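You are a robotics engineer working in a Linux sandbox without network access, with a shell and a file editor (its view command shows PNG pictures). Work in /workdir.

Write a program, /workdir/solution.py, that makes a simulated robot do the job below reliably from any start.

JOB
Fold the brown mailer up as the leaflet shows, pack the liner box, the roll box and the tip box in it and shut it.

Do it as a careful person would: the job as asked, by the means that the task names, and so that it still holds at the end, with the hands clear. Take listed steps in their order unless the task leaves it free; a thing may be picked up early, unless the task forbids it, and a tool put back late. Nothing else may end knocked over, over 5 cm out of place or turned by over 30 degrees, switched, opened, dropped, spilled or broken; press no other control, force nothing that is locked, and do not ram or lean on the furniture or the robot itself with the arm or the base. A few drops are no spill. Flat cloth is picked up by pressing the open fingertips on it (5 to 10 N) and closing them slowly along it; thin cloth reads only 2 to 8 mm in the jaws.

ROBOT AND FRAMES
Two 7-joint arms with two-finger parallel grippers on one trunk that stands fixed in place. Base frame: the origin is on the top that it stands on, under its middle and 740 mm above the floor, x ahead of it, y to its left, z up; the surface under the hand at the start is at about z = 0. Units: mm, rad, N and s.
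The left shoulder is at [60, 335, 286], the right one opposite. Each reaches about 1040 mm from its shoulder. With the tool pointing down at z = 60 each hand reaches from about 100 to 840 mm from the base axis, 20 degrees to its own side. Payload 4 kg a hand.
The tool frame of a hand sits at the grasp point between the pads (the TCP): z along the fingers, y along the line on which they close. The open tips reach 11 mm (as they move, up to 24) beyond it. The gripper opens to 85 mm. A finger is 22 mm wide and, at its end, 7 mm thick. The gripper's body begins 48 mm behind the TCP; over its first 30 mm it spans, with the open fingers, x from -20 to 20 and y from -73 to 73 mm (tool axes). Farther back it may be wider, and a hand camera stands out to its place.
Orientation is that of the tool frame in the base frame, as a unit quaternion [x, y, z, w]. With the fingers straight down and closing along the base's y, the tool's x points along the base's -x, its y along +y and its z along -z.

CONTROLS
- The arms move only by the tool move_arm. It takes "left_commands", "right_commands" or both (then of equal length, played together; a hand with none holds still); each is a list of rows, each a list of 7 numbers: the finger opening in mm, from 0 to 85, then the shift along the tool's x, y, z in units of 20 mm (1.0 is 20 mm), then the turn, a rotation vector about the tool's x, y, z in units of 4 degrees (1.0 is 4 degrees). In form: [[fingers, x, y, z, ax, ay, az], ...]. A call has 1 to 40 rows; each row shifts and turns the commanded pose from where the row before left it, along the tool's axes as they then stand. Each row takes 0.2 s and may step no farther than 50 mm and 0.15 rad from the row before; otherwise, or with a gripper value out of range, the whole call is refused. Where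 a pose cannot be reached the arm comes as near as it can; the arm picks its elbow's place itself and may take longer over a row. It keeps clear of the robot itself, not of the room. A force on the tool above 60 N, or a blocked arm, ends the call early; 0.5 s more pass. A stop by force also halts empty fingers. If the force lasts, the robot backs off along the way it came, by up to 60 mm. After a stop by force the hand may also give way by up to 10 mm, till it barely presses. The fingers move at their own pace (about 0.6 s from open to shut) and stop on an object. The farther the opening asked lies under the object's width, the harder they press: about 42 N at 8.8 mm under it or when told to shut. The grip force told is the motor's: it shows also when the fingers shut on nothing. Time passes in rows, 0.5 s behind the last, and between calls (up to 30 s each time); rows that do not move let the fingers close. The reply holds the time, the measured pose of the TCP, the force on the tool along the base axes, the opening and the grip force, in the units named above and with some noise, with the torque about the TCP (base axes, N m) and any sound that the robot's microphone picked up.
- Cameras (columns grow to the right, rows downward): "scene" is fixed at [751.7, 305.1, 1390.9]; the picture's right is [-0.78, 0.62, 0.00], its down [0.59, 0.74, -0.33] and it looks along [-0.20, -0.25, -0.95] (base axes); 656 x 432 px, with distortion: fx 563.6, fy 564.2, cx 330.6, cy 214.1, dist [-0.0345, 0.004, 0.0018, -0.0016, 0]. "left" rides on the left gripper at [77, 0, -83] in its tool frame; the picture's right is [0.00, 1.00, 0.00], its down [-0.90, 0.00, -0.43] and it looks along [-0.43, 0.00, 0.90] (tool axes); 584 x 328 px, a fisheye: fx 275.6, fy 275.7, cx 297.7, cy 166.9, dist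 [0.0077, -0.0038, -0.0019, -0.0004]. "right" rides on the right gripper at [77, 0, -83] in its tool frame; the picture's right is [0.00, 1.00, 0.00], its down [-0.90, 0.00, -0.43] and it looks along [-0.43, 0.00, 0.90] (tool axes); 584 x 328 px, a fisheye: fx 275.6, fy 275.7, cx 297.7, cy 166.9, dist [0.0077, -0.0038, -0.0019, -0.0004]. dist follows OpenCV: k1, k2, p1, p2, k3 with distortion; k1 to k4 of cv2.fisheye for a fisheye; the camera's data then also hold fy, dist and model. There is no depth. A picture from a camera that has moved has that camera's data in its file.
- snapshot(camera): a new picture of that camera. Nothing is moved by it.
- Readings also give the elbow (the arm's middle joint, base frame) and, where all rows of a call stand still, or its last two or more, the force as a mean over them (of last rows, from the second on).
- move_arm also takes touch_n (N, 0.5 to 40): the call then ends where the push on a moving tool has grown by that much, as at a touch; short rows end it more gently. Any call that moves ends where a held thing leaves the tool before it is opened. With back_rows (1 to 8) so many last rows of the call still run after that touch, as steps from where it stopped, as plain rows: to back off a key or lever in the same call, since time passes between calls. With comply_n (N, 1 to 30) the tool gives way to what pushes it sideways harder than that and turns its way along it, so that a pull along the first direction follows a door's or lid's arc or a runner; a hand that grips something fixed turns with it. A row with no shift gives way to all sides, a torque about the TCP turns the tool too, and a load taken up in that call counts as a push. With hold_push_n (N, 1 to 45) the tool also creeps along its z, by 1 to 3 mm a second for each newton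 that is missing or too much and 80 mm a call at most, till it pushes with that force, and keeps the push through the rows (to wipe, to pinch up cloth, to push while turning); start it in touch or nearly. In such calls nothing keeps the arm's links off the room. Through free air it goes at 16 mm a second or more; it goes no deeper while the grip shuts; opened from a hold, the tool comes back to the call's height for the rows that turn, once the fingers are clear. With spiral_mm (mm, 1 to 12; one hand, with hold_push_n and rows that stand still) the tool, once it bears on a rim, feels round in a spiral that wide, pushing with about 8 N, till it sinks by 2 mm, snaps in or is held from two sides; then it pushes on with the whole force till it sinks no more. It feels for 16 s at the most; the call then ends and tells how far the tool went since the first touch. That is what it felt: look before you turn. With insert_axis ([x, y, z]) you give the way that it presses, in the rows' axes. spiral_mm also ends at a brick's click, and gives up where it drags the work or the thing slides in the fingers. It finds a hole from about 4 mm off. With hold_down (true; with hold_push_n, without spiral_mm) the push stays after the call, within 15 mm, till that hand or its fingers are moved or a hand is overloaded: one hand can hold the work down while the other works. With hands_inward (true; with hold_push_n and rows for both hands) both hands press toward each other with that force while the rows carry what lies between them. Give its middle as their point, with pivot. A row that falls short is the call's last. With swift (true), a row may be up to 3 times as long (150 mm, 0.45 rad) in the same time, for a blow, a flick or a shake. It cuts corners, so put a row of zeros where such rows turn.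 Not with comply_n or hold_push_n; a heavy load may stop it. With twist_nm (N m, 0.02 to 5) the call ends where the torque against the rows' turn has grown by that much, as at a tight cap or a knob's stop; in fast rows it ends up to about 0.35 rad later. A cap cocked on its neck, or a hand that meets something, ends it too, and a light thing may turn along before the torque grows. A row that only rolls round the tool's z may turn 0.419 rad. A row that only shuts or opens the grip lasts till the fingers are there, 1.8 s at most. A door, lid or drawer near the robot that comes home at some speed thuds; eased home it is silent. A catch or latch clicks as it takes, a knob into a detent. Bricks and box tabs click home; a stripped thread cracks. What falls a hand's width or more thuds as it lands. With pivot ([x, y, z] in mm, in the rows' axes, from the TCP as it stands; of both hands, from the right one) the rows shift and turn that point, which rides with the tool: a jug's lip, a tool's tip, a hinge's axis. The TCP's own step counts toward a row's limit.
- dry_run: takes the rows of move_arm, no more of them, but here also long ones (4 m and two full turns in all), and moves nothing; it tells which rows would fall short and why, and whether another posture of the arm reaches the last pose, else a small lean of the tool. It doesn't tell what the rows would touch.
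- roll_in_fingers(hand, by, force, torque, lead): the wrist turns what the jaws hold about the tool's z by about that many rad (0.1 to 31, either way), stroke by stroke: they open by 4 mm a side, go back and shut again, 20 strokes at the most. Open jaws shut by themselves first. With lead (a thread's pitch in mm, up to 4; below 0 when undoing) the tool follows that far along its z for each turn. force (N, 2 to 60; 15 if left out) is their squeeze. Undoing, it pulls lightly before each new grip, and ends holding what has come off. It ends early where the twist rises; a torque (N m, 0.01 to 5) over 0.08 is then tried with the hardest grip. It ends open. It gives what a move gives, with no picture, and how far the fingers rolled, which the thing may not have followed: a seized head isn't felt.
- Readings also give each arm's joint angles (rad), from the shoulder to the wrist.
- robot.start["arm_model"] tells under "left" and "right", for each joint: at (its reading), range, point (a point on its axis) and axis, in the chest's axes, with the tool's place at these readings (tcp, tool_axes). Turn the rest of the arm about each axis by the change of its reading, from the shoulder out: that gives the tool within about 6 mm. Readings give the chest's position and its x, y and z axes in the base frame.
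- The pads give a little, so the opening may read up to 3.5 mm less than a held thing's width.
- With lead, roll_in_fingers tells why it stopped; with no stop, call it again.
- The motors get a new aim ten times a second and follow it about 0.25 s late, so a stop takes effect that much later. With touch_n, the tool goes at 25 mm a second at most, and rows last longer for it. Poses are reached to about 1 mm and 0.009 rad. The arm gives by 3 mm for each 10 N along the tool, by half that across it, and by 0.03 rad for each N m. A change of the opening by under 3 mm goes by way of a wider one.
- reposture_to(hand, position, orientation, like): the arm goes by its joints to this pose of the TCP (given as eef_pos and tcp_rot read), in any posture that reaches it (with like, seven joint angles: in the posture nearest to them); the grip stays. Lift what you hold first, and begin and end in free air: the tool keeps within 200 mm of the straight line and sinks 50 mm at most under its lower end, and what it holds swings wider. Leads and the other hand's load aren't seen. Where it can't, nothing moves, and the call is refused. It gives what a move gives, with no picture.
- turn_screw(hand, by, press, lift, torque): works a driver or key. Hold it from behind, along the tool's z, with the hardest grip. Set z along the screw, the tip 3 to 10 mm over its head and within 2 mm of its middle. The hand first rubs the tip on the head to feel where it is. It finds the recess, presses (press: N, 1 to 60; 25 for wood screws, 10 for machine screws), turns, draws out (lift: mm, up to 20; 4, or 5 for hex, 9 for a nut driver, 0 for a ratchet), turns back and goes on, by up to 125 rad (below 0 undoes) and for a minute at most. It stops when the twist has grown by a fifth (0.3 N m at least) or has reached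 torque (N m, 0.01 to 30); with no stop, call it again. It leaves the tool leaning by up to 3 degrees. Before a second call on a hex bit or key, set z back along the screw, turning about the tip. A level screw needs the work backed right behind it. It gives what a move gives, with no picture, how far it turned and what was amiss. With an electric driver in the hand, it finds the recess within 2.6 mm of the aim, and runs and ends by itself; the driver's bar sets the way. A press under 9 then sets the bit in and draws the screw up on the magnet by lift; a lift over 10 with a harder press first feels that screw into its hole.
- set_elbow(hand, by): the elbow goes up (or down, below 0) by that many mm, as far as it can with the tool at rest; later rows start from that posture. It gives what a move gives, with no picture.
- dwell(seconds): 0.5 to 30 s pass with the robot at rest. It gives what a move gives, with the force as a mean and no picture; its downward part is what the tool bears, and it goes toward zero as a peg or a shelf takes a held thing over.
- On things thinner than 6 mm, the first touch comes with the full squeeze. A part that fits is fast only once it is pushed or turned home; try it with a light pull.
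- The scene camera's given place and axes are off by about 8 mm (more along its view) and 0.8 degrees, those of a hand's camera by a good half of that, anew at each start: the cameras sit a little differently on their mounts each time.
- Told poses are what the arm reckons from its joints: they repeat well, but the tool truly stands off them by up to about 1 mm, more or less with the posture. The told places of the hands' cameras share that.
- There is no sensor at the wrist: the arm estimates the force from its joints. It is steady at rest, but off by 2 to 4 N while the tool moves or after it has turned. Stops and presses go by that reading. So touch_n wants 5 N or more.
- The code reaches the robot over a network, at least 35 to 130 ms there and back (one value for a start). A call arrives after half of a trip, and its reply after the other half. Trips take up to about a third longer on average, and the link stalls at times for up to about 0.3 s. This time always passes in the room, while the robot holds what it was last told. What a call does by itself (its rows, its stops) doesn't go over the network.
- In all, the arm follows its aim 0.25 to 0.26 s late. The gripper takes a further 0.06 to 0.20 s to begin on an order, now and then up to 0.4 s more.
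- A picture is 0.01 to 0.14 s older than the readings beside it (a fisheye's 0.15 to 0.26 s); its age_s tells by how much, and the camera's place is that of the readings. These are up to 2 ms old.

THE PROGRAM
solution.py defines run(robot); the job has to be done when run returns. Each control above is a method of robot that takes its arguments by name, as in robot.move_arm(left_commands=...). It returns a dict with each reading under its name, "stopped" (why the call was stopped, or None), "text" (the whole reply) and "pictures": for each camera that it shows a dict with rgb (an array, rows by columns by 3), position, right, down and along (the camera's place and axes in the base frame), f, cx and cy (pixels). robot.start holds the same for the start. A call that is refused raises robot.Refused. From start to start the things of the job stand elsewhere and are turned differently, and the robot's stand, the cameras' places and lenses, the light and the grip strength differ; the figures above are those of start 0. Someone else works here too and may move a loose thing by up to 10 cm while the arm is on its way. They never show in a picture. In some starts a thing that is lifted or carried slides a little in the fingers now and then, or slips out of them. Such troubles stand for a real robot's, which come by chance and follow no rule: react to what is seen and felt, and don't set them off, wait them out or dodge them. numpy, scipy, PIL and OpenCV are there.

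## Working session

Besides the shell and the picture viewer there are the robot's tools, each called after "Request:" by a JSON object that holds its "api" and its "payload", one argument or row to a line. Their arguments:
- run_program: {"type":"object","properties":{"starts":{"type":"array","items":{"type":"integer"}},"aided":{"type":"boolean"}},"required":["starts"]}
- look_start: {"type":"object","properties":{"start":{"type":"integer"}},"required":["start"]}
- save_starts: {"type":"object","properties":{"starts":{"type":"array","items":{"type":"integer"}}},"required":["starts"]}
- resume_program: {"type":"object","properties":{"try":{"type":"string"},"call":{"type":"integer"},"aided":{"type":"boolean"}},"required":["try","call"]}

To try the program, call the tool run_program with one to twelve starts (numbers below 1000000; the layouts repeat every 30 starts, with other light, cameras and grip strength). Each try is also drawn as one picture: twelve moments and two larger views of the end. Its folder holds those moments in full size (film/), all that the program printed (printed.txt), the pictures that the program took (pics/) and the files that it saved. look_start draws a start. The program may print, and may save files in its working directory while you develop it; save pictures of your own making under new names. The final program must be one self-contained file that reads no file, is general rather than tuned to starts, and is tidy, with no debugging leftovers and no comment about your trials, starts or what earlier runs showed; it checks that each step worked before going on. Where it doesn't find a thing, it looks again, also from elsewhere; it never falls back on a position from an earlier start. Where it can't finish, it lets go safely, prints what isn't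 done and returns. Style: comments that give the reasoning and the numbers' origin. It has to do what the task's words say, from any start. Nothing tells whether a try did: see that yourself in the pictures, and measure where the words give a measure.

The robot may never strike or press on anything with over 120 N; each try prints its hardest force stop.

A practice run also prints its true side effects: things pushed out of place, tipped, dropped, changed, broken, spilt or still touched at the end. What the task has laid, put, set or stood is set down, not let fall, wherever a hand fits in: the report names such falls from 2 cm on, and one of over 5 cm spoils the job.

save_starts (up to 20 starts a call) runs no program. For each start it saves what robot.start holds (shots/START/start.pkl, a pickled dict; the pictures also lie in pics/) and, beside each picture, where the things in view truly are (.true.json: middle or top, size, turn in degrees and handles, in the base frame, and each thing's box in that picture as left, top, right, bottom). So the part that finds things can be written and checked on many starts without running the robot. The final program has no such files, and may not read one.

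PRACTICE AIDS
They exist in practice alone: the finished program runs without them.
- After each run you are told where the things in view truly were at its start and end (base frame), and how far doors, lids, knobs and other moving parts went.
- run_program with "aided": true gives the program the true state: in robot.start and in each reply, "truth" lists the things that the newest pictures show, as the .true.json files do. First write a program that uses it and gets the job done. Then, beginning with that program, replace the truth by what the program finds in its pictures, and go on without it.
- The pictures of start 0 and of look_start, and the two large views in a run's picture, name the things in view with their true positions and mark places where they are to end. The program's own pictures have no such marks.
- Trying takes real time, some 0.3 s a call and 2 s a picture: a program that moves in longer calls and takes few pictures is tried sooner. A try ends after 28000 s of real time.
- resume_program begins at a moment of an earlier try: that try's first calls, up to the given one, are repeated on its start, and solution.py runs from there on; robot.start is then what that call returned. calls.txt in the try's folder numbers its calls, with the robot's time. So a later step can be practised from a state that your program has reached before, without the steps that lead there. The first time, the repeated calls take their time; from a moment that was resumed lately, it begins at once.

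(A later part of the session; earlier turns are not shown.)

Request:
{"api": "run_program", "payload": {
  "starts": [85,69,90,91,93,95,101,102,103,105,108,109],
  "aided": true
}}

```text
start 85: the program ran to its end; ended at 1189 s after 370 calls; force stops 0; side effects: none; picture: runs/059_start85/film.png
truly, at the start (base frame, mm): brown mailer middle [437.0, -50.0, 2.0], turned 103.0 degrees; liner box middle [135.0, 132.0, 8.0], turned 178.0 degrees; brown mailer inside top [433.0, -51.0, 3.0], turned 103.0 degrees; roll box middle [188.0, 348.0, 8.0], turned -142.0 degrees; tip box middle [738.0, -267.0, 8.0], turned -22.0 degrees; brown mailer left wall top middle [476.0, -219.0, 2.0], turned to 0.0 degrees (shut 90.0, open 0.0); brown mailer left outer wall middle [467.0, -181.0, 2.0], turned to -0.0 degrees (shut 90.0, open 0.0); brown mailer left inner wall middle [485.0, -256.0, 2.0], turned to 0.0 degrees (shut 90.0, open 0.0); brown mailer left front ear middle [555.0, -147.0, 2.0], turned to -0.0 degrees (shut 90.0, open 0.0); brown mailer left back ear middle [374.0, -190.0, 2.0], turned to 0.0 degrees (shut 90.0, open 0.0); brown mailer front wall middle [528.0, -29.0, 2.0], turned to 0.0 degrees (shut 90.0, open 0.0); brown mailer right inner wall middle [388.0, 155.0, 2.0], turned to 0.0 degrees (shut 90.0, open 0.0); brown mailer back wall middle [345.0, -72.0, 2.0], turned to -0.0 degrees (shut 90.0, open 0.0); brown mailer right wall top middle [397.0, 118.0, 2.0], turned to 0.0 degrees (shut 90.0, open 0.0); brown mailer right outer wall middle [406.0, 80.0, 2.0], turned to -0.0 degrees (shut 90.0, open 0.0); brown mailer left lid wing middle [280.0, -204.0, 2.0], turned to 0.0 degrees (shut 90.0, open 0.0)
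truly, at the end (base frame, mm): brown mailer left wall top middle [342.0, 106.0, 73.0], turned to 89.0 degrees (shut 90.0, open 0.0); brown mailer right wall top middle [332.0, -84.0, 72.0], turned to 91.1 degrees (shut 90.0, open 0.0); brown mailer left lid wing middle [342.0, 96.0, 45.0], turned to 93.5 degrees (shut 90.0, open 0.0); brown mailer lid middle [337.0, 11.0, 72.0], turned to 89.9 degrees (shut 90.0, open 0.0); brown mailer right lid wing middle [333.0, -74.0, 45.0], turned to 93.0 degrees (shut 90.0, open 0.0); brown mailer left outer wall middle [342.0, 110.0, 37.0], turned to 89.6 degrees (shut 90.0, open 0.0); brown mailer left inner wall middle [342.0, 102.0, 38.0], turned to 90.4 degrees (shut 90.0, open 0.0); brown mailer right outer wall middle [332.0, -87.0, 37.0], turned to 89.6 degrees (shut 90.0, open 0.0); brown mailer right inner wall middle [332.0, -80.0, 37.0], turned to 88.3 degrees (shut 90.0, open 0.0); brown mailer tuck flap middle [281.0, 14.0, 39.0], turned to 89.8 degrees (shut 90.0, open 0.0); brown mailer front wall middle [277.0, 14.0, 37.0], turned to 88.8 degrees (shut 90.0, open 0.0); brown mailer back wall middle [395.0, 8.0, 37.0], turned to 91.1 degrees (shut 90.0, open 0.0)
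truly, parts that move: brown mailer left wall top turns from 90 (shut) to 0 (open) degrees: 0 at the start, -0.1 to 92.6 on the way, 89 at the end; brown mailer left outer wall turns from 90 (shut) to 0 (open) degrees: -0 at the start, -0.1 to 90.4 on the way, 89.6 at the end; brown mailer left inner wall turns from 90 (shut) to 0 (open) degrees: 0 at the start, 0 to 137.5 on the way, 90.4 at the end; brown mailer left front ear turns from 90 (shut) to 0 (open) degrees: -0 at the start, -36.5 to 150.4 on the way, 89.5 at the end; brown mailer left back ear turns from 90 (shut) to 0 (open) degrees: 0 at the start, -27.9 to 143.5 on the way, 89.5 at the end; brown mailer front wall turns from 90 (shut) to 0 (open) degrees: 0 at the start, 0 to 149.1 on the way, 88.8 at the end; brown mailer right inner wall turns from 90 (shut) to 0 (open) degrees: 0 at the start, 0 to 136.7 on the way, 88.3 at the end; brown mailer back wall turns from 90 (shut) to 0 (open) degrees: -0 at the start, -0 to 147.2 on the way, 91.1 at the end

start 69: the program ran to its end; ended at 1498 s after 490 calls; force stops 2, the hardest at 60 N; side effects: none; picture: runs/059_start69/film.png
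truly, at the start (base frame, mm): brown mailer middle [493.0, -22.0, 2.0], turned 90.0 degrees; liner box middle [203.0, 329.0, 8.0], turned 93.0 degrees; brown mailer inside top [489.0, -22.0, 3.0], turned 90.0 degrees; roll box middle [274.0, 229.0, 8.0], turned -147.0 degrees; tip box middle [685.0, -145.0, 8.0], turned -156.0 degrees; brown mailer left back ear middle [399.0, -143.0, 2.0], turned to 0.0 degrees (shut 90.0, open 0.0); brown mailer left outer wall middle [493.0, -156.0, 2.0], turned to -0.0 degrees (shut 90.0, open 0.0); brown mailer back wall middle [398.0, -22.0, 2.0], turned to -0.0 degrees (shut 90.0, open 0.0); brown mailer left wall top middle [493.0, -195.0, 2.0], turned to 0.0 degrees (shut 90.0, open 0.0); brown mailer left inner wall middle [493.0, -233.0, 2.0], turned to 0.0 degrees (shut 90.0, open 0.0); brown mailer left front ear middle [586.0, -143.0, 2.0], turned to -0.0 degrees (shut 90.0, open 0.0); brown mailer left lid wing middle [305.0, -135.0, 2.0], turned to 0.0 degrees (shut 90.0, open 0.0); brown mailer right inner wall middle [492.0, 189.0, 2.0], turned to 0.0 degrees (shut 90.0, open 0.0); brown mailer front wall middle [587.0, -22.0, 2.0], turned to 0.0 degrees (shut 90.0, open 0.0); brown mailer lid middle [305.0, -22.0, 2.0], turned to -0.0 degrees (shut 90.0, open 0.0); brown mailer right wall top middle [493.0, 151.0, 2.0], turned to -0.0 degrees (shut 90.0, open 0.0)
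truly, at the end (base frame, mm): brown mailer middle [335.0, 3.0, 2.0], turned -91.0 degrees; liner box middle [203.0, 329.0, 8.0], turned 93.0 degrees; brown mailer inside top [339.0, 3.0, 3.0], turned -91.0 degrees; roll box middle [343.0, 4.0, 11.0], turned -7.0 degrees; tip box middle [277.0, -154.0, 8.0], turned -2.0 degrees; brown mailer tuck flap middle [401.0, 1.0, 219.0], turned to 1.3 degrees (shut 90.0, open 0.0); brown mailer right lid wing middle [396.0, -112.0, 130.0], turned to 1.0 degrees (shut 90.0, open 0.0); brown mailer right wall top middle [333.0, -92.0, 72.0], turned to 91.4 degrees (shut 90.0, open 0.0); brown mailer lid middle [400.0, 1.0, 130.0], turned to 1.8 degrees (shut 90.0, open 0.0); brown mailer right front ear middle [300.0, -91.0, 36.0], turned to 89.5 degrees (shut 90.0, open 0.0); brown mailer right outer wall middle [333.0, -96.0, 37.0], turned to 89.6 degrees (shut 90.0, open 0.0); brown mailer right inner wall middle [333.0, -89.0, 37.0], turned to 88.1 degrees (shut 90.0, open 0.0); brown mailer right back ear middle [367.0, -93.0, 37.0], turned to 89.5 degrees (shut 90.0, open 0.0); brown mailer front wall middle [276.0, 4.0, 37.0], turned to 89.1 degrees (shut 90.0, open 0.0); brown mailer back wall middle [396.0, 1.0, 37.0], turned to 86.7 degrees (shut 90.0, open 0.0); brown mailer left lid wing middle [402.0, 115.0, 130.0], turned to 0.0 degrees (shut 90.0, open 0.0)
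truly, parts that move: brown mailer left back ear turns from 90 (shut) to 0 (open) degrees: 0 at the start, -32.5 to 142.9 on the way, 89.5 at the end; brown mailer left outer wall turns from 90 (shut) to 0 (open) degrees: -0 at the start, -0.1 to 90.4 on the way, 89.6 at the end; brown mailer back wall turns from 90 (shut) to 0 (open) degrees: -0 at the start, -0 to 148.2 on the way, 86.7 at the end; brown mailer left wall top turns from 90 (shut) to 0 (open) degrees: 0 at the start, 0 to 93.7 on the way, 91.5 at the end; brown mailer left inner wall turns from 90 (shut) to 0 (open) degrees: 0 at the start, 0 to 137.1 on the way, 88 at the end; brown mailer left front ear turns from 90 (shut) to 0 (open) degrees: -0 at the start, -37 to 147.4 on the way, 89.5 at the end; brown mailer left lid wing turns from 90 (shut) to 0 (open) degrees: 0 at the start, 0 to 0 on the way, 0 at the end; brown mailer right inner wall turns from 90 (shut) to 0 (open) degrees: 0 at the start, 0 to 136.7 on the way, 88.1 at the end

start 90: the program ran to its end; ended at 1292 s after 409 calls; force stops 0; side effects: none; picture: runs/059_start90/film.png
truly, at the start (base frame, mm): brown mailer middle [446.0, -82.0, 2.0], turned 127.0 degrees; liner box middle [195.0, 149.0, 8.0], turned 158.0 degrees; brown mailer inside top [443.0, -85.0, 3.0], turned 127.0 degrees; roll box middle [295.0, 279.0, 8.0], turned 147.0 degrees; tip box middle [786.0, -224.0, 8.0], turned -128.0 degrees; brown mailer right front ear middle [446.0, 71.0, 2.0], turned to -0.0 degrees (shut 90.0, open 0.0); brown mailer right wall top middle [341.0, 55.0, 2.0], turned to 0.0 degrees (shut 90.0, open 0.0); brown mailer front wall middle [521.0, -25.0, 2.0], turned to 0.0 degrees (shut 90.0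, open 0.0); brown mailer right inner wall middle [318.0, 85.0, 2.0], turned to 0.0 degrees (shut 90.0, open 0.0); brown mailer right outer wall middle [365.0, 24.0, 2.0], turned to -0.0 degrees (shut 90.0, open 0.0); brown mailer back wall middle [371.0, -140.0, 2.0], turned to -0.0 degrees (shut 90.0, open 0.0); brown mailer left back ear middle [445.0, -235.0, 2.0], turned to 0.0 degrees (shut 90.0, open 0.0); brown mailer left outer wall middle [527.0, -189.0, 2.0], turned to -0.0 degrees (shut 90.0, open 0.0); brown mailer left wall top middle [551.0, -220.0, 2.0], turned to 0.0 degrees (shut 90.0, open 0.0); brown mailer lid middle [297.0, -196.0, 2.0], turned to -0.0 degrees (shut 90.0, open 0.0); brown mailer left lid wing middle [366.0, -286.0, 2.0], turned to 0.0 degrees (shut 90.0, open 0.0)
truly, at the end (base frame, mm): brown mailer middle [339.0, 17.0, 2.0], turned -92.0 degrees; brown mailer left wall top middle [343.0, 112.0, 73.0], turned to 89.3 degrees (shut 90.0, open 0.0); brown mailer right wall top middle [335.0, -78.0, 72.0], turned to 92.0 degrees (shut 90.0, open 0.0); brown mailer left lid wing middle [343.0, 102.0, 45.0], turned to 94.3 degrees (shut 90.0, open 0.0); brown mailer lid middle [339.0, 17.0, 72.0], turned to 89.7 degrees (shut 90.0, open 0.0); brown mailer left outer wall middle [343.0, 115.0, 37.0], turned to 89.6 degrees (shut 90.0, open 0.0); brown mailer left inner wall middle [343.0, 108.0, 38.0], turned to 90.1 degrees (shut 90.0, open 0.0); brown mailer right lid wing middle [336.0, -69.0, 45.0], turned to 92.3 degrees (shut 90.0, open 0.0); brown mailer right outer wall middle [335.0, -82.0, 37.0], turned to 89.6 degrees (shut 90.0, open 0.0); brown mailer right inner wall middle [335.0, -74.0, 37.0], turned to 87.4 degrees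 (shut 90.0, open 0.0); brown mailer tuck flap middle [282.0, 19.0, 39.0], turned to 89.9 degrees (shut 90.0, open 0.0); brown mailer front wall middle [279.0, 19.0, 37.0], turned to 88.7 degrees (shut 90.0, open 0.0); brown mailer back wall middle [397.0, 14.0, 37.0], turned to 91.1 degrees (shut 90.0, open 0.0)
truly, parts that move: brown mailer right front ear turns from 90 (shut) to 0 (open) degrees: -0 at the start, -34 to 150.5 on the way, 89.5 at the end; brown mailer right wall top turns from 90 (shut) to 0 (open) degrees: 0 at the start, 0 to 94.3 on the way, 92 at the end; brown mailer front wall turns from 90 (shut) to 0 (open) degrees: 0 at the start, 0 to 148.5 on the way, 88.7 at the end; brown mailer right inner wall turns from 90 (shut) to 0 (open) degrees: 0 at the start, 0 to 138.5 on the way, 87.4 at the end; brown mailer right outer wall turns from 90 (shut) to 0 (open) degrees: -0 at the start, -0.1 to 90.4 on the way, 89.6 at the end; brown mailer back wall turns from 90 (shut) to 0 (open) degrees: -0 at the start, -0 to 148.8 on the way, 91.1 at the end; brown mailer left back ear turns from 90 (shut) to 0 (open) degrees: 0 at the start, -34.9 to 143.7 on the way, 89.5 at the end; brown mailer left outer wall turns from 90 (shut) to 0 (open) degrees: -0 at the start, -0.1 to 90.4 on the way, 89.6 at the end

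start 91: the program ran to its end; ended at 1242 s after 397 calls; force stops 0; side effects: none; picture: runs/059_start91/film.png
truly, at the start (base frame, mm): brown mailer middle [485.0, -69.0, 2.0], turned 108.0 degrees; liner box middle [282.0, 117.0, 8.0], turned -31.0 degrees; brown mailer inside top [481.0, -70.0, 3.0], turned 108.0 degrees; roll box middle [190.0, 224.0, 8.0], turned -11.0 degrees; tip box middle [753.0, -335.0, 8.0], turned -122.0 degrees; brown mailer left outer wall middle [526.0, -196.0, 2.0], turned to -0.0 degrees (shut 90.0, open 0.0); brown mailer left wall top middle [538.0, -233.0, 2.0], turned to 0.0 degrees (shut 90.0, open 0.0); brown mailer left back ear middle [434.0, -213.0, 2.0], turned to 0.0 degrees (shut 90.0, open 0.0); brown mailer left inner wall middle [550.0, -269.0, 2.0], turned to 0.0 degrees (shut 90.0, open 0.0); brown mailer left front ear middle [611.0, -155.0, 2.0], turned to -0.0 degrees (shut 90.0, open 0.0); brown mailer right inner wall middle [420.0, 132.0, 2.0], turned to 0.0 degrees (shut 90.0, open 0.0); brown mailer right wall top middle [432.0, 96.0, 2.0], turned to 0.0 degrees (shut 90.0, open 0.0); brown mailer back wall middle [395.0, -98.0, 2.0], turned to -0.0 degrees (shut 90.0, open 0.0); brown mailer left lid wing middle [342.0, -234.0, 2.0], turned to 0.0 degrees (shut 90.0, open 0.0); brown mailer right outer wall middle [444.0, 59.0, 2.0], turned to -0.0 degrees (shut 90.0, open 0.0); brown mailer front wall middle [575.0, -40.0, 2.0], turned to 0.0 degrees (shut 90.0, open 0.0)
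truly, at the end (base frame, mm): brown mailer middle [340.0, 11.0, 2.0], turned -93.0 degrees; brown mailer left wall top middle [345.0, 106.0, 73.0], turned to 80.8 degrees (shut 90.0, open 0.0); brown mailer right wall top middle [336.0, -84.0, 73.0], turned to 89.6 degrees (shut 90.0, open 0.0); brown mailer left lid wing middle [346.0, 96.0, 45.0], turned to 94.6 degrees (shut 90.0, open 0.0); brown mailer lid middle [341.0, 11.0, 71.0], turned to 90.5 degrees (shut 90.0, open 0.0); brown mailer right lid wing middle [337.0, -74.0, 45.0], turned to 93.4 degrees (shut 90.0, open 0.0); brown mailer left inner wall middle [345.0, 102.0, 39.0], turned to 98.5 degrees (shut 90.0, open 0.0); brown mailer left outer wall middle [345.0, 109.0, 37.0], turned to 89.7 degrees (shut 90.0, open 0.0); brown mailer right outer wall middle [336.0, -87.0, 37.0], turned to 89.6 degrees (shut 90.0, open 0.0); brown mailer right inner wall middle [336.0, -80.0, 38.0], turned to 89.8 degrees (shut 90.0, open 0.0); brown mailer tuck flap middle [284.0, 14.0, 37.0], turned to 89.2 degrees (shut 90.0, open 0.0); brown mailer front wall middle [281.0, 14.0, 37.0], turned to 89.2 degrees (shut 90.0, open 0.0); brown mailer back wall middle [399.0, 8.0, 37.0], turned to 91.1 degrees (shut 90.0, open 0.0)
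truly, parts that move: brown mailer left outer wall turns from 90 (shut) to 0 (open) degrees: -0 at the start, -0.1 to 90.4 on the way, 89.7 at the end; brown mailer left wall top turns from 90 (shut) to 0 (open) degrees: 0 at the start, -0.1 to 84.4 on the way, 80.8 at the end; brown mailer left back ear turns from 90 (shut) to 0 (open) degrees: 0 at the start, -30.5 to 144.6 on the way, 89.5 at the end; brown mailer left inner wall turns from 90 (shut) to 0 (open) degrees: 0 at the start, -0.1 to 138.2 on the way, 98.5 at the end; brown mailer left front ear turns from 90 (shut) to 0 (open) degrees: -0 at the start, -43 to 150.6 on the way, 89.5 at the end; brown mailer right inner wall turns from 90 (shut) to 0 (open) degrees: 0 at the start, 0 to 137.6 on the way, 89.8 at the end; brown mailer right wall top turns from 90 (shut) to 0 (open) degrees: 0 at the start, 0 to 91.4 on the way, 89.6 at the end; brown mailer back wall turns from 90 (shut) to 0 (open) degrees: -0 at the start, -0 to 147.8 on the way, 91.1 at the end

start 93: the program ran to its end; ended at 1157 s after 368 calls; force stops 0; side effects: none; picture: runs/059_start93/film.png
truly, at the start (base frame, mm): brown mailer middle [354.0, -222.0, 2.0], turned 89.0 degrees; liner box middle [233.0, 77.0, 8.0], turned -12.0 degrees; brown mailer inside top [350.0, -222.0, 3.0], turned 89.0 degrees; roll box middle [379.0, 158.0, 8.0], turned -86.0 degrees; tip box middle [261.0, -588.0, 8.0], turned 21.0 degrees; brown mailer right inner wall middle [356.0, -11.0, 2.0], turned to 0.0 degrees (shut 90.0, open 0.0); brown mailer right wall top middle [356.0, -49.0, 2.0], turned to 0.0 degrees (shut 90.0, open 0.0); brown mailer right outer wall middle [355.0, -88.0, 2.0], turned to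 -0.0 degrees (shut 90.0, open 0.0); brown mailer right front ear middle [448.0, -102.0, 2.0], turned to -0.0 degrees (shut 90.0, open 0.0); brown mailer right back ear middle [262.0, -100.0, 2.0], turned to 0.0 degrees (shut 90.0, open 0.0); brown mailer left inner wall middle [352.0, -433.0, 2.0], turned to 0.0 degrees (shut 90.0, open 0.0); brown mailer left wall top middle [352.0, -395.0, 2.0], turned to 0.0 degrees (shut 90.0, open 0.0); brown mailer left front ear middle [446.0, -344.0, 2.0], turned to -0.0 degrees (shut 90.0, open 0.0); brown mailer left outer wall middle [353.0, -356.0, 2.0], turned to -0.0 degrees (shut 90.0, open 0.0); brown mailer front wall middle [448.0, -223.0, 2.0], turned to -0.0 degrees (shut 90.0, open 0.0); brown mailer right lid wing middle [168.0, -107.0, 2.0], turned to 0.0 degrees (shut 90.0, open 0.0)
truly, at the end (base frame, mm): brown mailer left wall top middle [344.0, 98.0, 73.0], turned to 90.4 degrees (shut 90.0, open 0.0); brown mailer right wall top middle [343.0, -92.0, 72.0], turned to 91.9 degrees (shut 90.0, open 0.0); brown mailer left lid wing middle [345.0, 88.0, 45.0], turned to 94.5 degrees (shut 90.0, open 0.0); brown mailer right lid wing middle [344.0, -82.0, 45.0], turned to 94.0 degrees (shut 90.0, open 0.0); brown mailer lid middle [344.0, 3.0, 71.0], turned to 90.2 degrees (shut 90.0, open 0.0); brown mailer left outer wall middle [344.0, 101.0, 37.0], turned to 89.6 degrees (shut 90.0, open 0.0); brown mailer left inner wall middle [344.0, 94.0, 38.0], turned to 89.1 degrees (shut 90.0, open 0.0); brown mailer right outer wall middle [343.0, -96.0, 37.0], turned to 89.6 degrees (shut 90.0, open 0.0); brown mailer right inner wall middle [344.0, -88.0, 37.0], turned to 87.5 degrees (shut 90.0, open 0.0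); brown mailer tuck flap middle [287.0, 3.0, 38.0], turned to 89.5 degrees (shut 90.0, open 0.0); brown mailer front wall middle [284.0, 3.0, 37.0], turned to 89.2 degrees (shut 90.0, open 0.0); brown mailer back wall middle [402.0, 3.0, 37.0], turned to 91.1 degrees (shut 90.0, open 0.0)
truly, parts that move: brown mailer right inner wall turns from 90 (shut) to 0 (open) degrees: 0 at the start, 0 to 137 on the way, 87.5 at the end; brown mailer right wall top turns from 90 (shut) to 0 (open) degrees: 0 at the start, 0 to 94 on the way, 91.9 at the end; brown mailer right outer wall turns from 90 (shut) to 0 (open) degrees: -0 at the start, -2.3 to 90.4 on the way, 89.6 at the end; brown mailer right front ear turns from 90 (shut) to 0 (open) degrees: -0 at the start, -42.6 to 149.7 on the way, 89.5 at the end; brown mailer right back ear turns from 90 (shut) to 0 (open) degrees: 0 at the start, -31.7 to 144.2 on the way, 89.5 at the end; brown mailer left inner wall turns from 90 (shut) to 0 (open) degrees: 0 at the start, 0 to 138.2 on the way, 89.1 at the end; brown mailer left wall top turns from 90 (shut) to 0 (open) degrees: 0 at the start, -0.1 to 93.9 on the way, 90.4 at the end; brown mailer left front ear turns from 90 (shut) to 0 (open) degrees: -0 at the start, -42.6 to 150.3 on the way, 89.5 at the end

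start 95: the program ran to its end; ended at 1295 s after 413 calls; force stops 0; side effects: none; picture: runs/059_start95/film.png
truly, at the start (base frame, mm): brown mailer middle [404.0, 22.0, 2.0], turned 121.0 degrees; liner box middle [126.0, 104.0, 8.0], turned -166.0 degrees; brown mailer inside top [401.0, 20.0, 3.0], turned 121.0 degrees; roll box middle [217.0, 256.0, 8.0], turned -87.0 degrees; tip box middle [710.0, -156.0, 8.0], turned -100.0 degrees; brown mailer left back ear middle [388.0, -130.0, 2.0], turned to 0.0 degrees (shut 90.0, open 0.0); brown mailer left outer wall middle [474.0, -92.0, 2.0], turned to -0.0 degrees (shut 90.0, open 0.0); brown mailer left wall top middle [494.0, -126.0, 2.0], turned to 0.0 degrees (shut 90.0, open 0.0); brown mailer left inner wall middle [514.0, -158.0, 2.0], turned to 0.0 degrees (shut 90.0, open 0.0); brown mailer left lid wing middle [303.0, -173.0, 2.0], turned to 0.0 degrees (shut 90.0, open 0.0); brown mailer right front ear middle [420.0, 174.0, 2.0], turned to -0.0 degrees (shut 90.0, open 0.0); brown mailer left front ear middle [547.0, -33.0, 2.0], turned to -0.0 degrees (shut 90.0, open 0.0); brown mailer back wall middle [323.0, -27.0, 2.0], turned to -0.0 degrees (shut 90.0, open 0.0); brown mailer lid middle [244.0, -76.0, 2.0], turned to -0.0 degrees (shut 90.0, open 0.0); brown mailer front wall middle [484.0, 71.0, 2.0], turned to 0.0 degrees (shut 90.0, open 0.0); brown mailer right inner wall middle [294.0, 202.0, 2.0], turned to 0.0 degrees (shut 90.0, open 0.0)
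truly, at the end (base frame, mm): brown mailer middle [340.0, 10.0, 2.0], turned -92.0 degrees; brown mailer left wall top middle [342.0, 105.0, 72.0], turned to 91.0 degrees (shut 90.0, open 0.0); brown mailer right wall top middle [337.0, -86.0, 72.0], turned to 92.0 degrees (shut 90.0, open 0.0); brown mailer left lid wing middle [343.0, 95.0, 45.0], turned to 94.2 degrees (shut 90.0, open 0.0); brown mailer lid middle [340.0, 10.0, 71.0], turned to 90.1 degrees (shut 90.0, open 0.0); brown mailer right lid wing middle [338.0, -75.0, 45.0], turned to 94.5 degrees (shut 90.0, open 0.0); brown mailer left outer wall middle [342.0, 108.0, 37.0], turned to 89.6 degrees (shut 90.0, open 0.0); brown mailer left inner wall middle [342.0, 101.0, 37.0], turned to 88.5 degrees (shut 90.0, open 0.0); brown mailer right outer wall middle [337.0, -89.0, 37.0], turned to 89.6 degrees (shut 90.0, open 0.0); brown mailer right inner wall middle [337.0, -82.0, 37.0], turned to 87.4 degrees (shut 90.0, open 0.0); brown mailer tuck flap middle [283.0, 11.0, 38.0], turned to 89.5 degrees (shut 90.0, open 0.0); brown mailer front wall middle [280.0, 11.0, 37.0], turned to 89.2 degrees (shut 90.0, open 0.0); brown mailer back wall middle [398.0, 8.0, 37.0], turned to 91.1 degrees (shut 90.0, open 0.0)
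truly, parts that move: brown mailer left back ear turns from 90 (shut) to 0 (open) degrees: 0 at the start, -33.1 to 143.1 on the way, 89.5 at the end; brown mailer left outer wall turns from 90 (shut) to 0 (open) degrees: -0 at the start, -0.1 to 90.4 on the way, 89.6 at the end; brown mailer left wall top turns from 90 (shut) to 0 (open) degrees: 0 at the start, -0.1 to 94 on the way, 91 at the end; brown mailer left inner wall turns from 90 (shut) to 0 (open) degrees: 0 at the start, 0 to 137.7 on the way, 88.5 at the end; brown mailer left lid wing turns from 90 (shut) to 0 (open) degrees: 0 at the start, 0 to 158.8 on the way, 94.2 at the end; brown mailer right front ear turns from 90 (shut) to 0 (open) degrees: -0 at the start, -43.1 to 149.3 on the way, 89.5 at the end; brown mailer left front ear turns from 90 (shut) to 0 (open) degrees: -0 at the start, -43.1 to 150.5 on the way, 89.5 at the end; brown mailer back wall turns from 90 (shut) to 0 (open) degrees: -0 at the start, -0 to 148.3 on the way, 91.1 at the end

start 101: the program ran to its end; ended at 1243 s after 383 calls; force stops 0; side effects: none; picture: runs/059_start101/film.png
truly, at the start (base frame, mm): brown mailer middle [369.0, -13.0, 2.0], turned 115.0 degrees; liner box middle [121.0, 201.0, 8.0], turned -179.0 degrees; brown mailer inside top [366.0, -14.0, 3.0], turned 115.0 degrees; roll box middle [225.0, 287.0, 8.0], turned -65.0 degrees; tip box middle [806.0, -302.0, 8.0], turned -6.0 degrees; brown mailer left wall top middle [443.0, -169.0, 2.0], turned to 0.0 degrees (shut 90.0, open 0.0); brown mailer right front ear middle [402.0, 137.0, 2.0], turned to -0.0 degrees (shut 90.0, open 0.0); brown mailer left outer wall middle [427.0, -134.0, 2.0], turned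 to -0.0 degrees (shut 90.0, open 0.0); brown mailer left inner wall middle [459.0, -204.0, 2.0], turned to 0.0 degrees (shut 90.0, open 0.0); brown mailer left back ear middle [337.0, -162.0, 2.0], turned to 0.0 degrees (shut 90.0, open 0.0); brown mailer left front ear middle [505.0, -83.0, 2.0], turned to -0.0 degrees (shut 90.0, open 0.0); brown mailer front wall middle [455.0, 28.0, 2.0], turned to 0.0 degrees (shut 90.0, open 0.0); brown mailer right wall top middle [296.0, 144.0, 2.0], turned to 0.0 degrees (shut 90.0, open 0.0); brown mailer left lid wing middle [248.0, -195.0, 2.0], turned to 0.0 degrees (shut 90.0, open 0.0); brown mailer right outer wall middle [312.0, 109.0, 2.0], turned to -0.0 degrees (shut 90.0, open 0.0); brown mailer right inner wall middle [280.0, 178.0, 2.0], turned to 0.0 degrees (shut 90.0, open 0.0)
truly, at the end (base frame, mm): brown mailer left wall top middle [336.0, 99.0, 73.0], turned to 88.9 degrees (shut 90.0, open 0.0); brown mailer right wall top middle [326.0, -91.0, 73.0], turned to 85.0 degrees (shut 90.0, open 0.0); brown mailer left lid wing middle [337.0, 89.0, 45.0], turned to 93.8 degrees (shut 90.0, open 0.0); brown mailer right lid wing middle [328.0, -81.0, 45.0], turned to 92.9 degrees (shut 90.0, open 0.0); brown mailer lid middle [332.0, 4.0, 71.0], turned to 90.4 degrees (shut 90.0, open 0.0); brown mailer left outer wall middle [337.0, 103.0, 37.0], turned to 89.6 degrees (shut 90.0, open 0.0); brown mailer left inner wall middle [336.0, 95.0, 38.0], turned to 90.5 degrees (shut 90.0, open 0.0); brown mailer right outer wall middle [326.0, -94.0, 37.0], turned to 89.6 degrees (shut 90.0, open 0.0); brown mailer right inner wall middle [327.0, -87.0, 38.0], turned to 94.4 degrees (shut 90.0, open 0.0);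 brown mailer tuck flap middle [275.0, 7.0, 38.0], turned to 89.3 degrees (shut 90.0, open 0.0); brown mailer front wall middle [272.0, 7.0, 37.0], turned to 89.2 degrees (shut 90.0, open 0.0); brown mailer back wall middle [390.0, 1.0, 37.0], turned to 91.1 degrees (shut 90.0, open 0.0)
truly, parts that move: brown mailer left wall top turns from 90 (shut) to 0 (open) degrees: 0 at the start, -0.1 to 92.5 on the way, 88.9 at the end; brown mailer right front ear turns from 90 (shut) to 0 (open) degrees: -0 at the start, -41 to 149.1 on the way, 89.5 at the end; brown mailer left outer wall turns from 90 (shut) to 0 (open) degrees: -0 at the start, -0.1 to 90.4 on the way, 89.6 at the end; brown mailer left inner wall turns from 90 (shut) to 0 (open) degrees: 0 at the start, -0.1 to 138.2 on the way, 90.5 at the end; brown mailer left back ear turns from 90 (shut) to 0 (open) degrees: 0 at the start, -28 to 143.8 on the way, 89.5 at the end; brown mailer left front ear turns from 90 (shut) to 0 (open) degrees: -0 at the start, -41 to 151.7 on the way, 89.5 at the end; brown mailer front wall turns from 90 (shut) to 0 (open) degrees: 0 at the start, 0 to 150.2 on the way, 89.2 at the end; brown mailer right wall top turns from 90 (shut) to 0 (open) degrees: 0 at the start, 0 to 86.9 on the way, 85 at the end

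start 102: the program ran to its end; ended at 1218 s after 374 calls; force stops 1, the hardest at 60 N; side effects: none; picture: runs/059_start102/film.png
truly, at the start (base frame, mm): brown mailer middle [434.0, -169.0, 2.0], turned 143.0 degrees; liner box middle [317.0, 144.0, 8.0], turned 165.0 degrees; brown mailer inside top [432.0, -173.0, 3.0], turned 143.0 degrees; roll box middle [133.0, -33.0, 8.0], turned 31.0 degrees; tip box middle [551.0, -423.0, 8.0], turned -148.0 degrees; brown mailer right front ear middle [393.0, -22.0, 2.0], turned to -0.0 degrees (shut 90.0, open 0.0); brown mailer left lid wing middle [413.0, -387.0, 2.0], turned to 0.0 degrees (shut 90.0, open 0.0); brown mailer left back ear middle [476.0, -317.0, 2.0], turned to 0.0 degrees (shut 90.0, open 0.0); brown mailer back wall middle [378.0, -245.0, 2.0], turned to -0.0 degrees (shut 90.0, open 0.0); brown mailer lid middle [322.0, -319.0, 2.0], turned to -0.0 degrees (shut 90.0, open 0.0); brown mailer front wall middle [491.0, -94.0, 2.0], turned to 0.0 degrees (shut 90.0, open 0.0); brown mailer left outer wall middle [542.0, -250.0, 2.0], turned to -0.0 degrees (shut 90.0, open 0.0); brown mailer left wall top middle [573.0, -273.0, 2.0], turned to 0.0 degrees (shut 90.0, open 0.0); brown mailer tuck flap middle [268.0, -391.0, 2.0], turned to -0.0 degrees (shut 90.0, open 0.0); brown mailer right outer wall middle [327.0, -89.0, 2.0], turned to -0.0 degrees (shut 90.0, open 0.0); brown mailer right wall top middle [296.0, -65.0, 2.0], turned to 0.0 degrees (shut 90.0, open 0.0)
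truly, at the end (base frame, mm): brown mailer middle [338.0, 12.0, 2.0], turned -93.0 degrees; brown mailer left wall top middle [342.0, 107.0, 73.0], turned to 90.3 degrees (shut 90.0, open 0.0); brown mailer right wall top middle [333.0, -83.0, 73.0], turned to 86.4 degrees (shut 90.0, open 0.0); brown mailer left lid wing middle [343.0, 97.0, 45.0], turned to 93.2 degrees (shut 90.0, open 0.0); brown mailer lid middle [338.0, 12.0, 71.0], turned to 90.2 degrees (shut 90.0, open 0.0); brown mailer right lid wing middle [334.0, -73.0, 45.0], turned to 93.6 degrees (shut 90.0, open 0.0); brown mailer left outer wall middle [343.0, 110.0, 37.0], turned to 89.6 degrees (shut 90.0, open 0.0); brown mailer left inner wall middle [342.0, 103.0, 38.0], turned to 89.1 degrees (shut 90.0, open 0.0); brown mailer right outer wall middle [333.0, -86.0, 37.0], turned to 89.6 degrees (shut 90.0, open 0.0); brown mailer right inner wall middle [333.0, -79.0, 38.0], turned to 93.1 degrees (shut 90.0, open 0.0); brown mailer tuck flap middle [281.0, 15.0, 38.0], turned to 89.4 degrees (shut 90.0, open 0.0); brown mailer front wall middle [278.0, 15.0, 37.0], turned to 89.2 degrees (shut 90.0, open 0.0); brown mailer back wall middle [396.0, 9.0, 37.0], turned to 91.1 degrees (shut 90.0, open 0.0)
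truly, parts that move: brown mailer right front ear turns from 90 (shut) to 0 (open) degrees: -0 at the start, -38.3 to 149.6 on the way, 89.5 at the end; brown mailer left lid wing turns from 90 (shut) to 0 (open) degrees: 0 at the start, -1.2 to 156.6 on the way, 93.2 at the end; brown mailer left back ear turns from 90 (shut) to 0 (open) degrees: 0 at the start, -27.9 to 143.7 on the way, 89.5 at the end; brown mailer back wall turns from 90 (shut) to 0 (open) degrees: -0 at the start, -0.1 to 147.2 on the way, 91.1 at the end; brown mailer lid turns from 90 (shut) to 0 (open) degrees: -0 at the start, -61.2 to 90.2 on the way, 90.2 at the end; brown mailer front wall turns from 90 (shut) to 0 (open) degrees: 0 at the start, 0 to 149.5 on the way, 89.2 at the end; brown mailer left outer wall turns from 90 (shut) to 0 (open) degrees: -0 at the start, -0.1 to 90.4 on the way, 89.6 at the end; brown mailer left wall top turns from 90 (shut) to 0 (open) degrees: 0 at the start, -0.1 to 93.8 on the way, 90.3 at the end

start 103: the program ran to its end; ended at 1173 s after 354 calls; force stops 0; side effects: none; picture: runs/059_start103/film.png
truly, at the start (base frame, mm): brown mailer middle [418.0, -52.0, 2.0], turned 170.0 degrees; liner box middle [114.0, 187.0, 8.0], turned 36.0 degrees; brown mailer inside top [417.0, -56.0, 3.0], turned 170.0 degrees; roll box middle [336.0, 153.0, 8.0], turned -147.0 degrees; tip box middle [729.0, -257.0, 8.0], turned 43.0 degrees; brown mailer left lid wing middle [498.0, -256.0, 2.0], turned to 0.0 degrees (shut 90.0, open 0.0); brown mailer front wall middle [434.0, 41.0, 2.0], turned to 0.0 degrees (shut 90.0, open 0.0); brown mailer lid middle [386.0, -237.0, 2.0], turned to -0.0 degrees (shut 90.0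, open 0.0); brown mailer left back ear middle [522.0, -165.0, 2.0], turned to 0.0 degrees (shut 90.0, open 0.0); brown mailer right front ear middle [314.0, 60.0, 2.0], turned to -0.0 degrees (shut 90.0, open 0.0); brown mailer tuck flap middle [371.0, -325.0, 2.0], turned to -0.0 degrees (shut 90.0, open 0.0); brown mailer back wall middle [402.0, -146.0, 2.0], turned to -0.0 degrees (shut 90.0, open 0.0); brown mailer left front ear middle [553.0, 19.0, 2.0], turned to -0.0 degrees (shut 90.0, open 0.0); brown mailer left outer wall middle [550.0, -75.0, 2.0], turned to -0.0 degrees (shut 90.0, open 0.0); brown mailer right lid wing middle [274.0, -218.0, 2.0], turned to 0.0 degrees (shut 90.0, open 0.0); brown mailer left wall top middle [588.0, -82.0, 2.0], turned to 0.0 degrees (shut 90.0, open 0.0)
truly, at the end (base frame, mm): brown mailer right wall top middle [335.0, -99.0, 72.0], turned to 91.7 degrees (shut 90.0, open 0.0); brown mailer left wall top middle [345.0, 91.0, 73.0], turned to 90.6 degrees (shut 90.0, open 0.0); brown mailer right lid wing middle [336.0, -89.0, 45.0], turned to 93.9 degrees (shut 90.0, open 0.0); brown mailer left lid wing middle [345.0, 81.0, 45.0], turned to 94.4 degrees (shut 90.0, open 0.0); brown mailer lid middle [340.0, -4.0, 71.0], turned to 90.2 degrees (shut 90.0, open 0.0); brown mailer right outer wall middle [335.0, -102.0, 37.0], turned to 89.6 degrees (shut 90.0, open 0.0); brown mailer right inner wall middle [335.0, -95.0, 37.0], turned to 87.8 degrees (shut 90.0, open 0.0); brown mailer left outer wall middle [345.0, 95.0, 37.0], turned to 89.6 degrees (shut 90.0, open 0.0); brown mailer left inner wall middle [345.0, 87.0, 38.0], turned to 88.9 degrees (shut 90.0, open 0.0); brown mailer tuck flap middle [284.0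, -1.0, 38.0], turned to 89.5 degrees (shut 90.0, open 0.0); brown mailer front wall middle [280.0, -1.0, 37.0], turned to 89.0 degrees (shut 90.0, open 0.0); brown mailer back wall middle [398.0, -7.0, 37.0], turned to 91.1 degrees (shut 90.0, open 0.0)
truly, parts that move: brown mailer left lid wing turns from 90 (shut) to 0 (open) degrees: 0 at the start, 0 to 159.3 on the way, 94.4 at the end; brown mailer front wall turns from 90 (shut) to 0 (open) degrees: 0 at the start, 0 to 149.9 on the way, 89 at the end; brown mailer lid turns from 90 (shut) to 0 (open) degrees: -0 at the start, -60.3 to 90.2 on the way, 90.2 at the end; brown mailer left back ear turns from 90 (shut) to 0 (open) degrees: 0 at the start, -28.6 to 145.2 on the way, 89.5 at the end; brown mailer right front ear turns from 90 (shut) to 0 (open) degrees: -0 at the start, -39.8 to 149.2 on the way, 89.5 at the end; brown mailer tuck flap turns from 90 (shut) to 0 (open) degrees: -0 at the start, -2.7 to 115.2 on the way, 89.5 at the end; brown mailer back wall turns from 90 (shut) to 0 (open) degrees: -0 at the start, -0 to 147.4 on the way, 91.1 at the end; brown mailer left front ear turns from 90 (shut) to 0 (open) degrees: -0 at the start, -39.8 to 151.3 on the way, 89.6 at the end

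start 105: the program ran to its end; ended at 1409 s after 441 calls; force stops 0; side effects: none; picture: runs/059_start105/film.png
truly, at the start (base frame, mm): brown mailer middle [461.0, -206.0, 2.0], turned 59.0 degrees; liner box middle [460.0, 267.0, 8.0], turned -120.0 degrees; brown mailer inside top [457.0, -204.0, 3.0], turned 59.0 degrees; roll box middle [371.0, 94.0, 8.0], turned -50.0 degrees; tip box middle [504.0, -520.0, 8.0], turned -146.0 degrees; brown mailer right inner wall middle [570.0, -25.0, 2.0], turned to 0.0 degrees (shut 90.0, open 0.0); brown mailer right wall top middle [550.0, -58.0, 2.0], turned to 0.0 degrees (shut 90.0, open 0.0); brown mailer right outer wall middle [530.0, -91.0, 2.0], turned to -0.0 degrees (shut 90.0, open 0.0); brown mailer right back ear middle [444.0, -54.0, 2.0], turned to 0.0 degrees (shut 90.0, open 0.0); brown mailer left front ear middle [478.0, -358.0, 2.0], turned to -0.0 degrees (shut 90.0, open 0.0); brown mailer left wall top middle [372.0, -354.0, 2.0], turned to 0.0 degrees (shut 90.0, open 0.0); brown mailer left inner wall middle [352.0, -387.0, 2.0], turned to 0.0 degrees (shut 90.0, open 0.0); brown mailer left outer wall middle [392.0, -321.0, 2.0], turned to -0.0 degrees (shut 90.0, open 0.0); brown mailer right front ear middle [603.0, -150.0, 2.0], turned to -0.0 degrees (shut 90.0, open 0.0); brown mailer right lid wing middle [359.0, -12.0, 2.0], turned to 0.0 degrees (shut 90.0, open 0.0); brown mailer front wall middle [542.0, -255.0, 2.0], turned to 0.0 degrees (shut 90.0, open 0.0)
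truly, at the end (base frame, mm): brown mailer right wall top middle [339.0, -107.0, 72.0], turned to 92.1 degrees (shut 90.0, open 0.0); brown mailer left wall top middle [335.0, 83.0, 72.0], turned to 90.9 degrees (shut 90.0, open 0.0); brown mailer right lid wing middle [340.0, -97.0, 44.0], turned to 92.9 degrees (shut 90.0, open 0.0); brown mailer lid middle [337.0, -12.0, 70.0], turned to 91.0 degrees (shut 90.0, open 0.0); brown mailer left lid wing middle [336.0, 73.0, 44.0], turned to 94.0 degrees (shut 90.0, open 0.0); brown mailer right outer wall middle [339.0, -110.0, 37.0], turned to 89.6 degrees (shut 90.0, open 0.0); brown mailer right inner wall middle [339.0, -103.0, 37.0], turned to 87.4 degrees (shut 90.0, open 0.0); brown mailer left outer wall middle [334.0, 87.0, 37.0], turned to 89.6 degrees (shut 90.0, open 0.0); brown mailer left inner wall middle [335.0, 80.0, 37.0], turned to 88.5 degrees (shut 90.0, open 0.0); brown mailer front wall middle [277.0, -13.0, 37.0], turned to 89.2 degrees (shut 90.0, open 0.0); brown mailer tuck flap middle [281.0, -13.0, 36.0], turned to 88.7 degrees (shut 90.0, open 0.0); brown mailer back wall middle [395.0, -10.0, 37.0], turned to 91.1 degrees (shut 90.0, open 0.0)
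truly, parts that move: brown mailer right inner wall turns from 90 (shut) to 0 (open) degrees: 0 at the start, 0 to 134.3 on the way, 87.4 at the end; brown mailer right wall top turns from 90 (shut) to 0 (open) degrees: 0 at the start, 0 to 93.8 on the way, 92.1 at the end; brown mailer right outer wall turns from 90 (shut) to 0 (open) degrees: -0 at the start, -0.1 to 90.4 on the way, 89.6 at the end; brown mailer right back ear turns from 90 (shut) to 0 (open) degrees: 0 at the start, -31 to 144.1 on the way, 89.5 at the end; brown mailer left front ear turns from 90 (shut) to 0 (open) degrees: -0 at the start, -39.4 to 148.8 on the way, 89.5 at the end; brown mailer left wall top turns from 90 (shut) to 0 (open) degrees: 0 at the start, 0 to 94.4 on the way, 90.9 at the end; brown mailer left inner wall turns from 90 (shut) to 0 (open) degrees: 0 at the start, 0 to 137.4 on the way, 88.5 at the end; brown mailer left outer wall turns from 90 (shut) to 0 (open) degrees: -0 at the start, -0.1 to 90.4 on the way, 89.6 at the end

start 108: the program ran to its end; ended at 1253 s after 390 calls; force stops 0; side effects: none; picture: runs/059_start108/film.png
truly, at the start (base frame, mm): brown mailer middle [418.0, -176.0, 2.0], turned 104.0 degrees; liner box middle [163.0, 22.0, 8.0], turned 106.0 degrees; brown mailer inside top [414.0, -177.0, 3.0], turned 104.0 degrees; roll box middle [221.0, 116.0, 8.0], turned -77.0 degrees; tip box middle [723.0, -428.0, 8.0], turned -26.0 degrees; brown mailer right wall top middle [376.0, -8.0, 2.0], turned to 0.0 degrees (shut 90.0, open 0.0); brown mailer right inner wall middle [367.0, 29.0, 2.0], turned to 0.0 degrees (shut 90.0, open 0.0); brown mailer right outer wall middle [386.0, -46.0, 2.0], turned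 to -0.0 degrees (shut 90.0, open 0.0); brown mailer right front ear middle [479.0, -35.0, 2.0], turned to -0.0 degrees (shut 90.0, open 0.0); brown mailer right back ear middle [298.0, -80.0, 2.0], turned to 0.0 degrees (shut 90.0, open 0.0); brown mailer left inner wall middle [470.0, -380.0, 2.0], turned to 0.0 degrees (shut 90.0, open 0.0); brown mailer left wall top middle [460.0, -343.0, 2.0], turned to 0.0 degrees (shut 90.0, open 0.0); brown mailer left back ear middle [357.0, -316.0, 2.0], turned to 0.0 degrees (shut 90.0, open 0.0); brown mailer right lid wing middle [209.0, -111.0, 2.0], turned to 0.0 degrees (shut 90.0, open 0.0); brown mailer front wall middle [510.0, -153.0, 2.0], turned to 0.0 degrees (shut 90.0, open 0.0); brown mailer back wall middle [326.0, -199.0, 2.0], turned to -0.0 degrees (shut 90.0, open 0.0)
truly, at the end (base frame, mm): brown mailer right wall top middle [338.0, -96.0, 73.0], turned to 90.0 degrees (shut 90.0, open 0.0); brown mailer left wall top middle [343.0, 94.0, 73.0], turned to 90.8 degrees (shut 90.0, open 0.0); brown mailer right lid wing middle [340.0, -87.0, 44.0], turned to 93.1 degrees (shut 90.0, open 0.0); brown mailer left lid wing middle [344.0, 84.0, 44.0], turned to 94.6 degrees (shut 90.0, open 0.0); brown mailer right outer wall middle [338.0, -99.0, 37.0], turned to 89.6 degrees (shut 90.0, open 0.0); brown mailer lid middle [341.0, -1.0, 71.0], turned to 90.8 degrees (shut 90.0, open 0.0); brown mailer left outer wall middle [343.0, 98.0, 37.0], turned to 89.6 degrees (shut 90.0, open 0.0); brown mailer right inner wall middle [338.0, -92.0, 38.0], turned to 89.4 degrees (shut 90.0, open 0.0); brown mailer left inner wall middle [343.0, 90.0, 37.0], turned to 88.6 degrees (shut 90.0, open 0.0); brown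 mailer tuck flap middle [284.0, 0.0, 37.0], turned to 88.9 degrees (shut 90.0, open 0.0); brown mailer front wall middle [281.0, 1.0, 37.0], turned to 89.2 degrees (shut 90.0, open 0.0); brown mailer back wall middle [399.0, -3.0, 37.0], turned to 91.1 degrees (shut 90.0, open 0.0)
truly, parts that move: brown mailer right wall top turns from 90 (shut) to 0 (open) degrees: 0 at the start, 0 to 92 on the way, 90 at the end; brown mailer right inner wall turns from 90 (shut) to 0 (open) degrees: 0 at the start, 0 to 137.2 on the way, 89.4 at the end; brown mailer right outer wall turns from 90 (shut) to 0 (open) degrees: -0 at the start, -0.1 to 90.4 on the way, 89.6 at the end; brown mailer right front ear turns from 90 (shut) to 0 (open) degrees: -0 at the start, -37.8 to 150.6 on the way, 89.5 at the end; brown mailer right back ear turns from 90 (shut) to 0 (open) degrees: 0 at the start, -29.3 to 144.5 on the way, 89.5 at the end; brown mailer left inner wall turns from 90 (shut) to 0 (open) degrees: 0 at the start, -0.1 to 137.4 on the way, 88.6 at the end; brown mailer left wall top turns from 90 (shut) to 0 (open) degrees: 0 at the start, -0.2 to 93.8 on the way, 90.8 at the end; brown mailer left back ear turns from 90 (shut) to 0 (open) degrees: 0 at the start, -29.3 to 144 on the way, 89.5 at the end

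start 109: the program ran to its end; ended at 1203 s after 386 calls; force stops 0; side effects: none; picture: runs/059_start109/film.png
truly, at the start (base frame, mm): brown mailer middle [257.0, -190.0, 2.0], turned 72.0 degrees; liner box middle [440.0, 20.0, 8.0], turned -120.0 degrees; brown mailer inside top [253.0, -188.0, 3.0], turned 72.0 degrees; roll box middle [372.0, 153.0, 8.0], turned -29.0 degrees; tip box middle [280.0, -626.0, 8.0], turned -42.0 degrees; brown mailer right front ear middle [383.0, -102.0, 2.0], turned to -0.0 degrees (shut 90.0, open 0.0); brown mailer right wall top middle [309.0, -25.0, 2.0], turned to 0.0 degrees (shut 90.0, open 0.0); brown mailer right outer wall middle [298.0, -62.0, 2.0], turned to -0.0 degrees (shut 90.0, open 0.0); brown mailer right inner wall middle [321.0, 11.0, 2.0], turned to 0.0 degrees (shut 90.0, open 0.0); brown mailer front wall middle [347.0, -218.0, 2.0], turned to 0.0 degrees (shut 90.0, open 0.0); brown mailer right back ear middle [205.0, -46.0, 2.0], turned to 0.0 degrees (shut 90.0, open 0.0); brown mailer left front ear middle [309.0, -334.0, 2.0], turned to -0.0 degrees (shut 90.0, open 0.0); brown mailer back wall middle [167.0, -161.0, 2.0], turned to -0.0 degrees (shut 90.0, open 0.0); brown mailer left outer wall middle [216.0, -317.0, 2.0], turned to -0.0 degrees (shut 90.0, open 0.0); brown mailer left inner wall middle [193.0, -391.0, 2.0], turned to 0.0 degrees (shut 90.0, open 0.0); brown mailer right lid wing middle [113.0, -25.0, 2.0], turned to 0.0 degrees (shut 90.0, open 0.0)
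truly, at the end (base frame, mm): brown mailer middle [337.0, -9.0, 2.0], turned -90.0 degrees; brown mailer right wall top middle [337.0, -104.0, 72.0], turned to 92.1 degrees (shut 90.0, open 0.0); brown mailer left wall top middle [338.0, 86.0, 73.0], turned to 90.1 degrees (shut 90.0, open 0.0); brown mailer right lid wing middle [338.0, -95.0, 44.0], turned to 92.6 degrees (shut 90.0, open 0.0); brown mailer lid middle [337.0, -9.0, 71.0], turned to 90.8 degrees (shut 90.0, open 0.0); brown mailer left lid wing middle [339.0, 77.0, 44.0], turned to 93.0 degrees (shut 90.0, open 0.0); brown mailer right outer wall middle [337.0, -107.0, 37.0], turned to 89.6 degrees (shut 90.0, open 0.0); brown mailer right inner wall middle [337.0, -100.0, 37.0], turned to 87.3 degrees (shut 90.0, open 0.0); brown mailer left outer wall middle [338.0, 90.0, 37.0], turned to 89.6 degrees (shut 90.0, open 0.0); brown mailer left inner wall middle [338.0, 83.0, 38.0], turned to 89.3 degrees (shut 90.0, open 0.0); brown mailer tuck flap middle [281.0, -8.0, 37.0], turned to 88.9 degrees (shut 90.0, open 0.0); brown mailer front wall middle [278.0, -8.0, 37.0], turned to 89.1 degrees (shut 90.0, open 0.0); brown mailer back wall middle [396.0, -9.0, 37.0], turned to 91.1 degrees (shut 90.0, open 0.0)
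truly, parts that move: brown mailer right front ear turns from 90 (shut) to 0 (open) degrees: -0 at the start, -37.8 to 149.9 on the way, 89.5 at the end; brown mailer right wall top turns from 90 (shut) to 0 (open) degrees: 0 at the start, 0 to 93.9 on the way, 92.1 at the end; brown mailer right outer wall turns from 90 (shut) to 0 (open) degrees: -0 at the start, -0.1 to 90.4 on the way, 89.6 at the end; brown mailer right inner wall turns from 90 (shut) to 0 (open) degrees: 0 at the start, -0.1 to 136.7 on the way, 87.3 at the end; brown mailer front wall turns from 90 (shut) to 0 (open) degrees: 0 at the start, 0 to 149.4 on the way, 89.1 at the end; brown mailer right back ear turns from 90 (shut) to 0 (open) degrees: 0 at the start, -32.5 to 142.9 on the way, 89.5 at the end; brown mailer left front ear turns from 90 (shut) to 0 (open) degrees: -0 at the start, -37.8 to 150.6 on the way, 89.5 at the end; brown mailer back wall turns from 90 (shut) to 0 (open) degrees: -0 at the start, -0.1 to 148.2 on the way, 91.1 at the end
```

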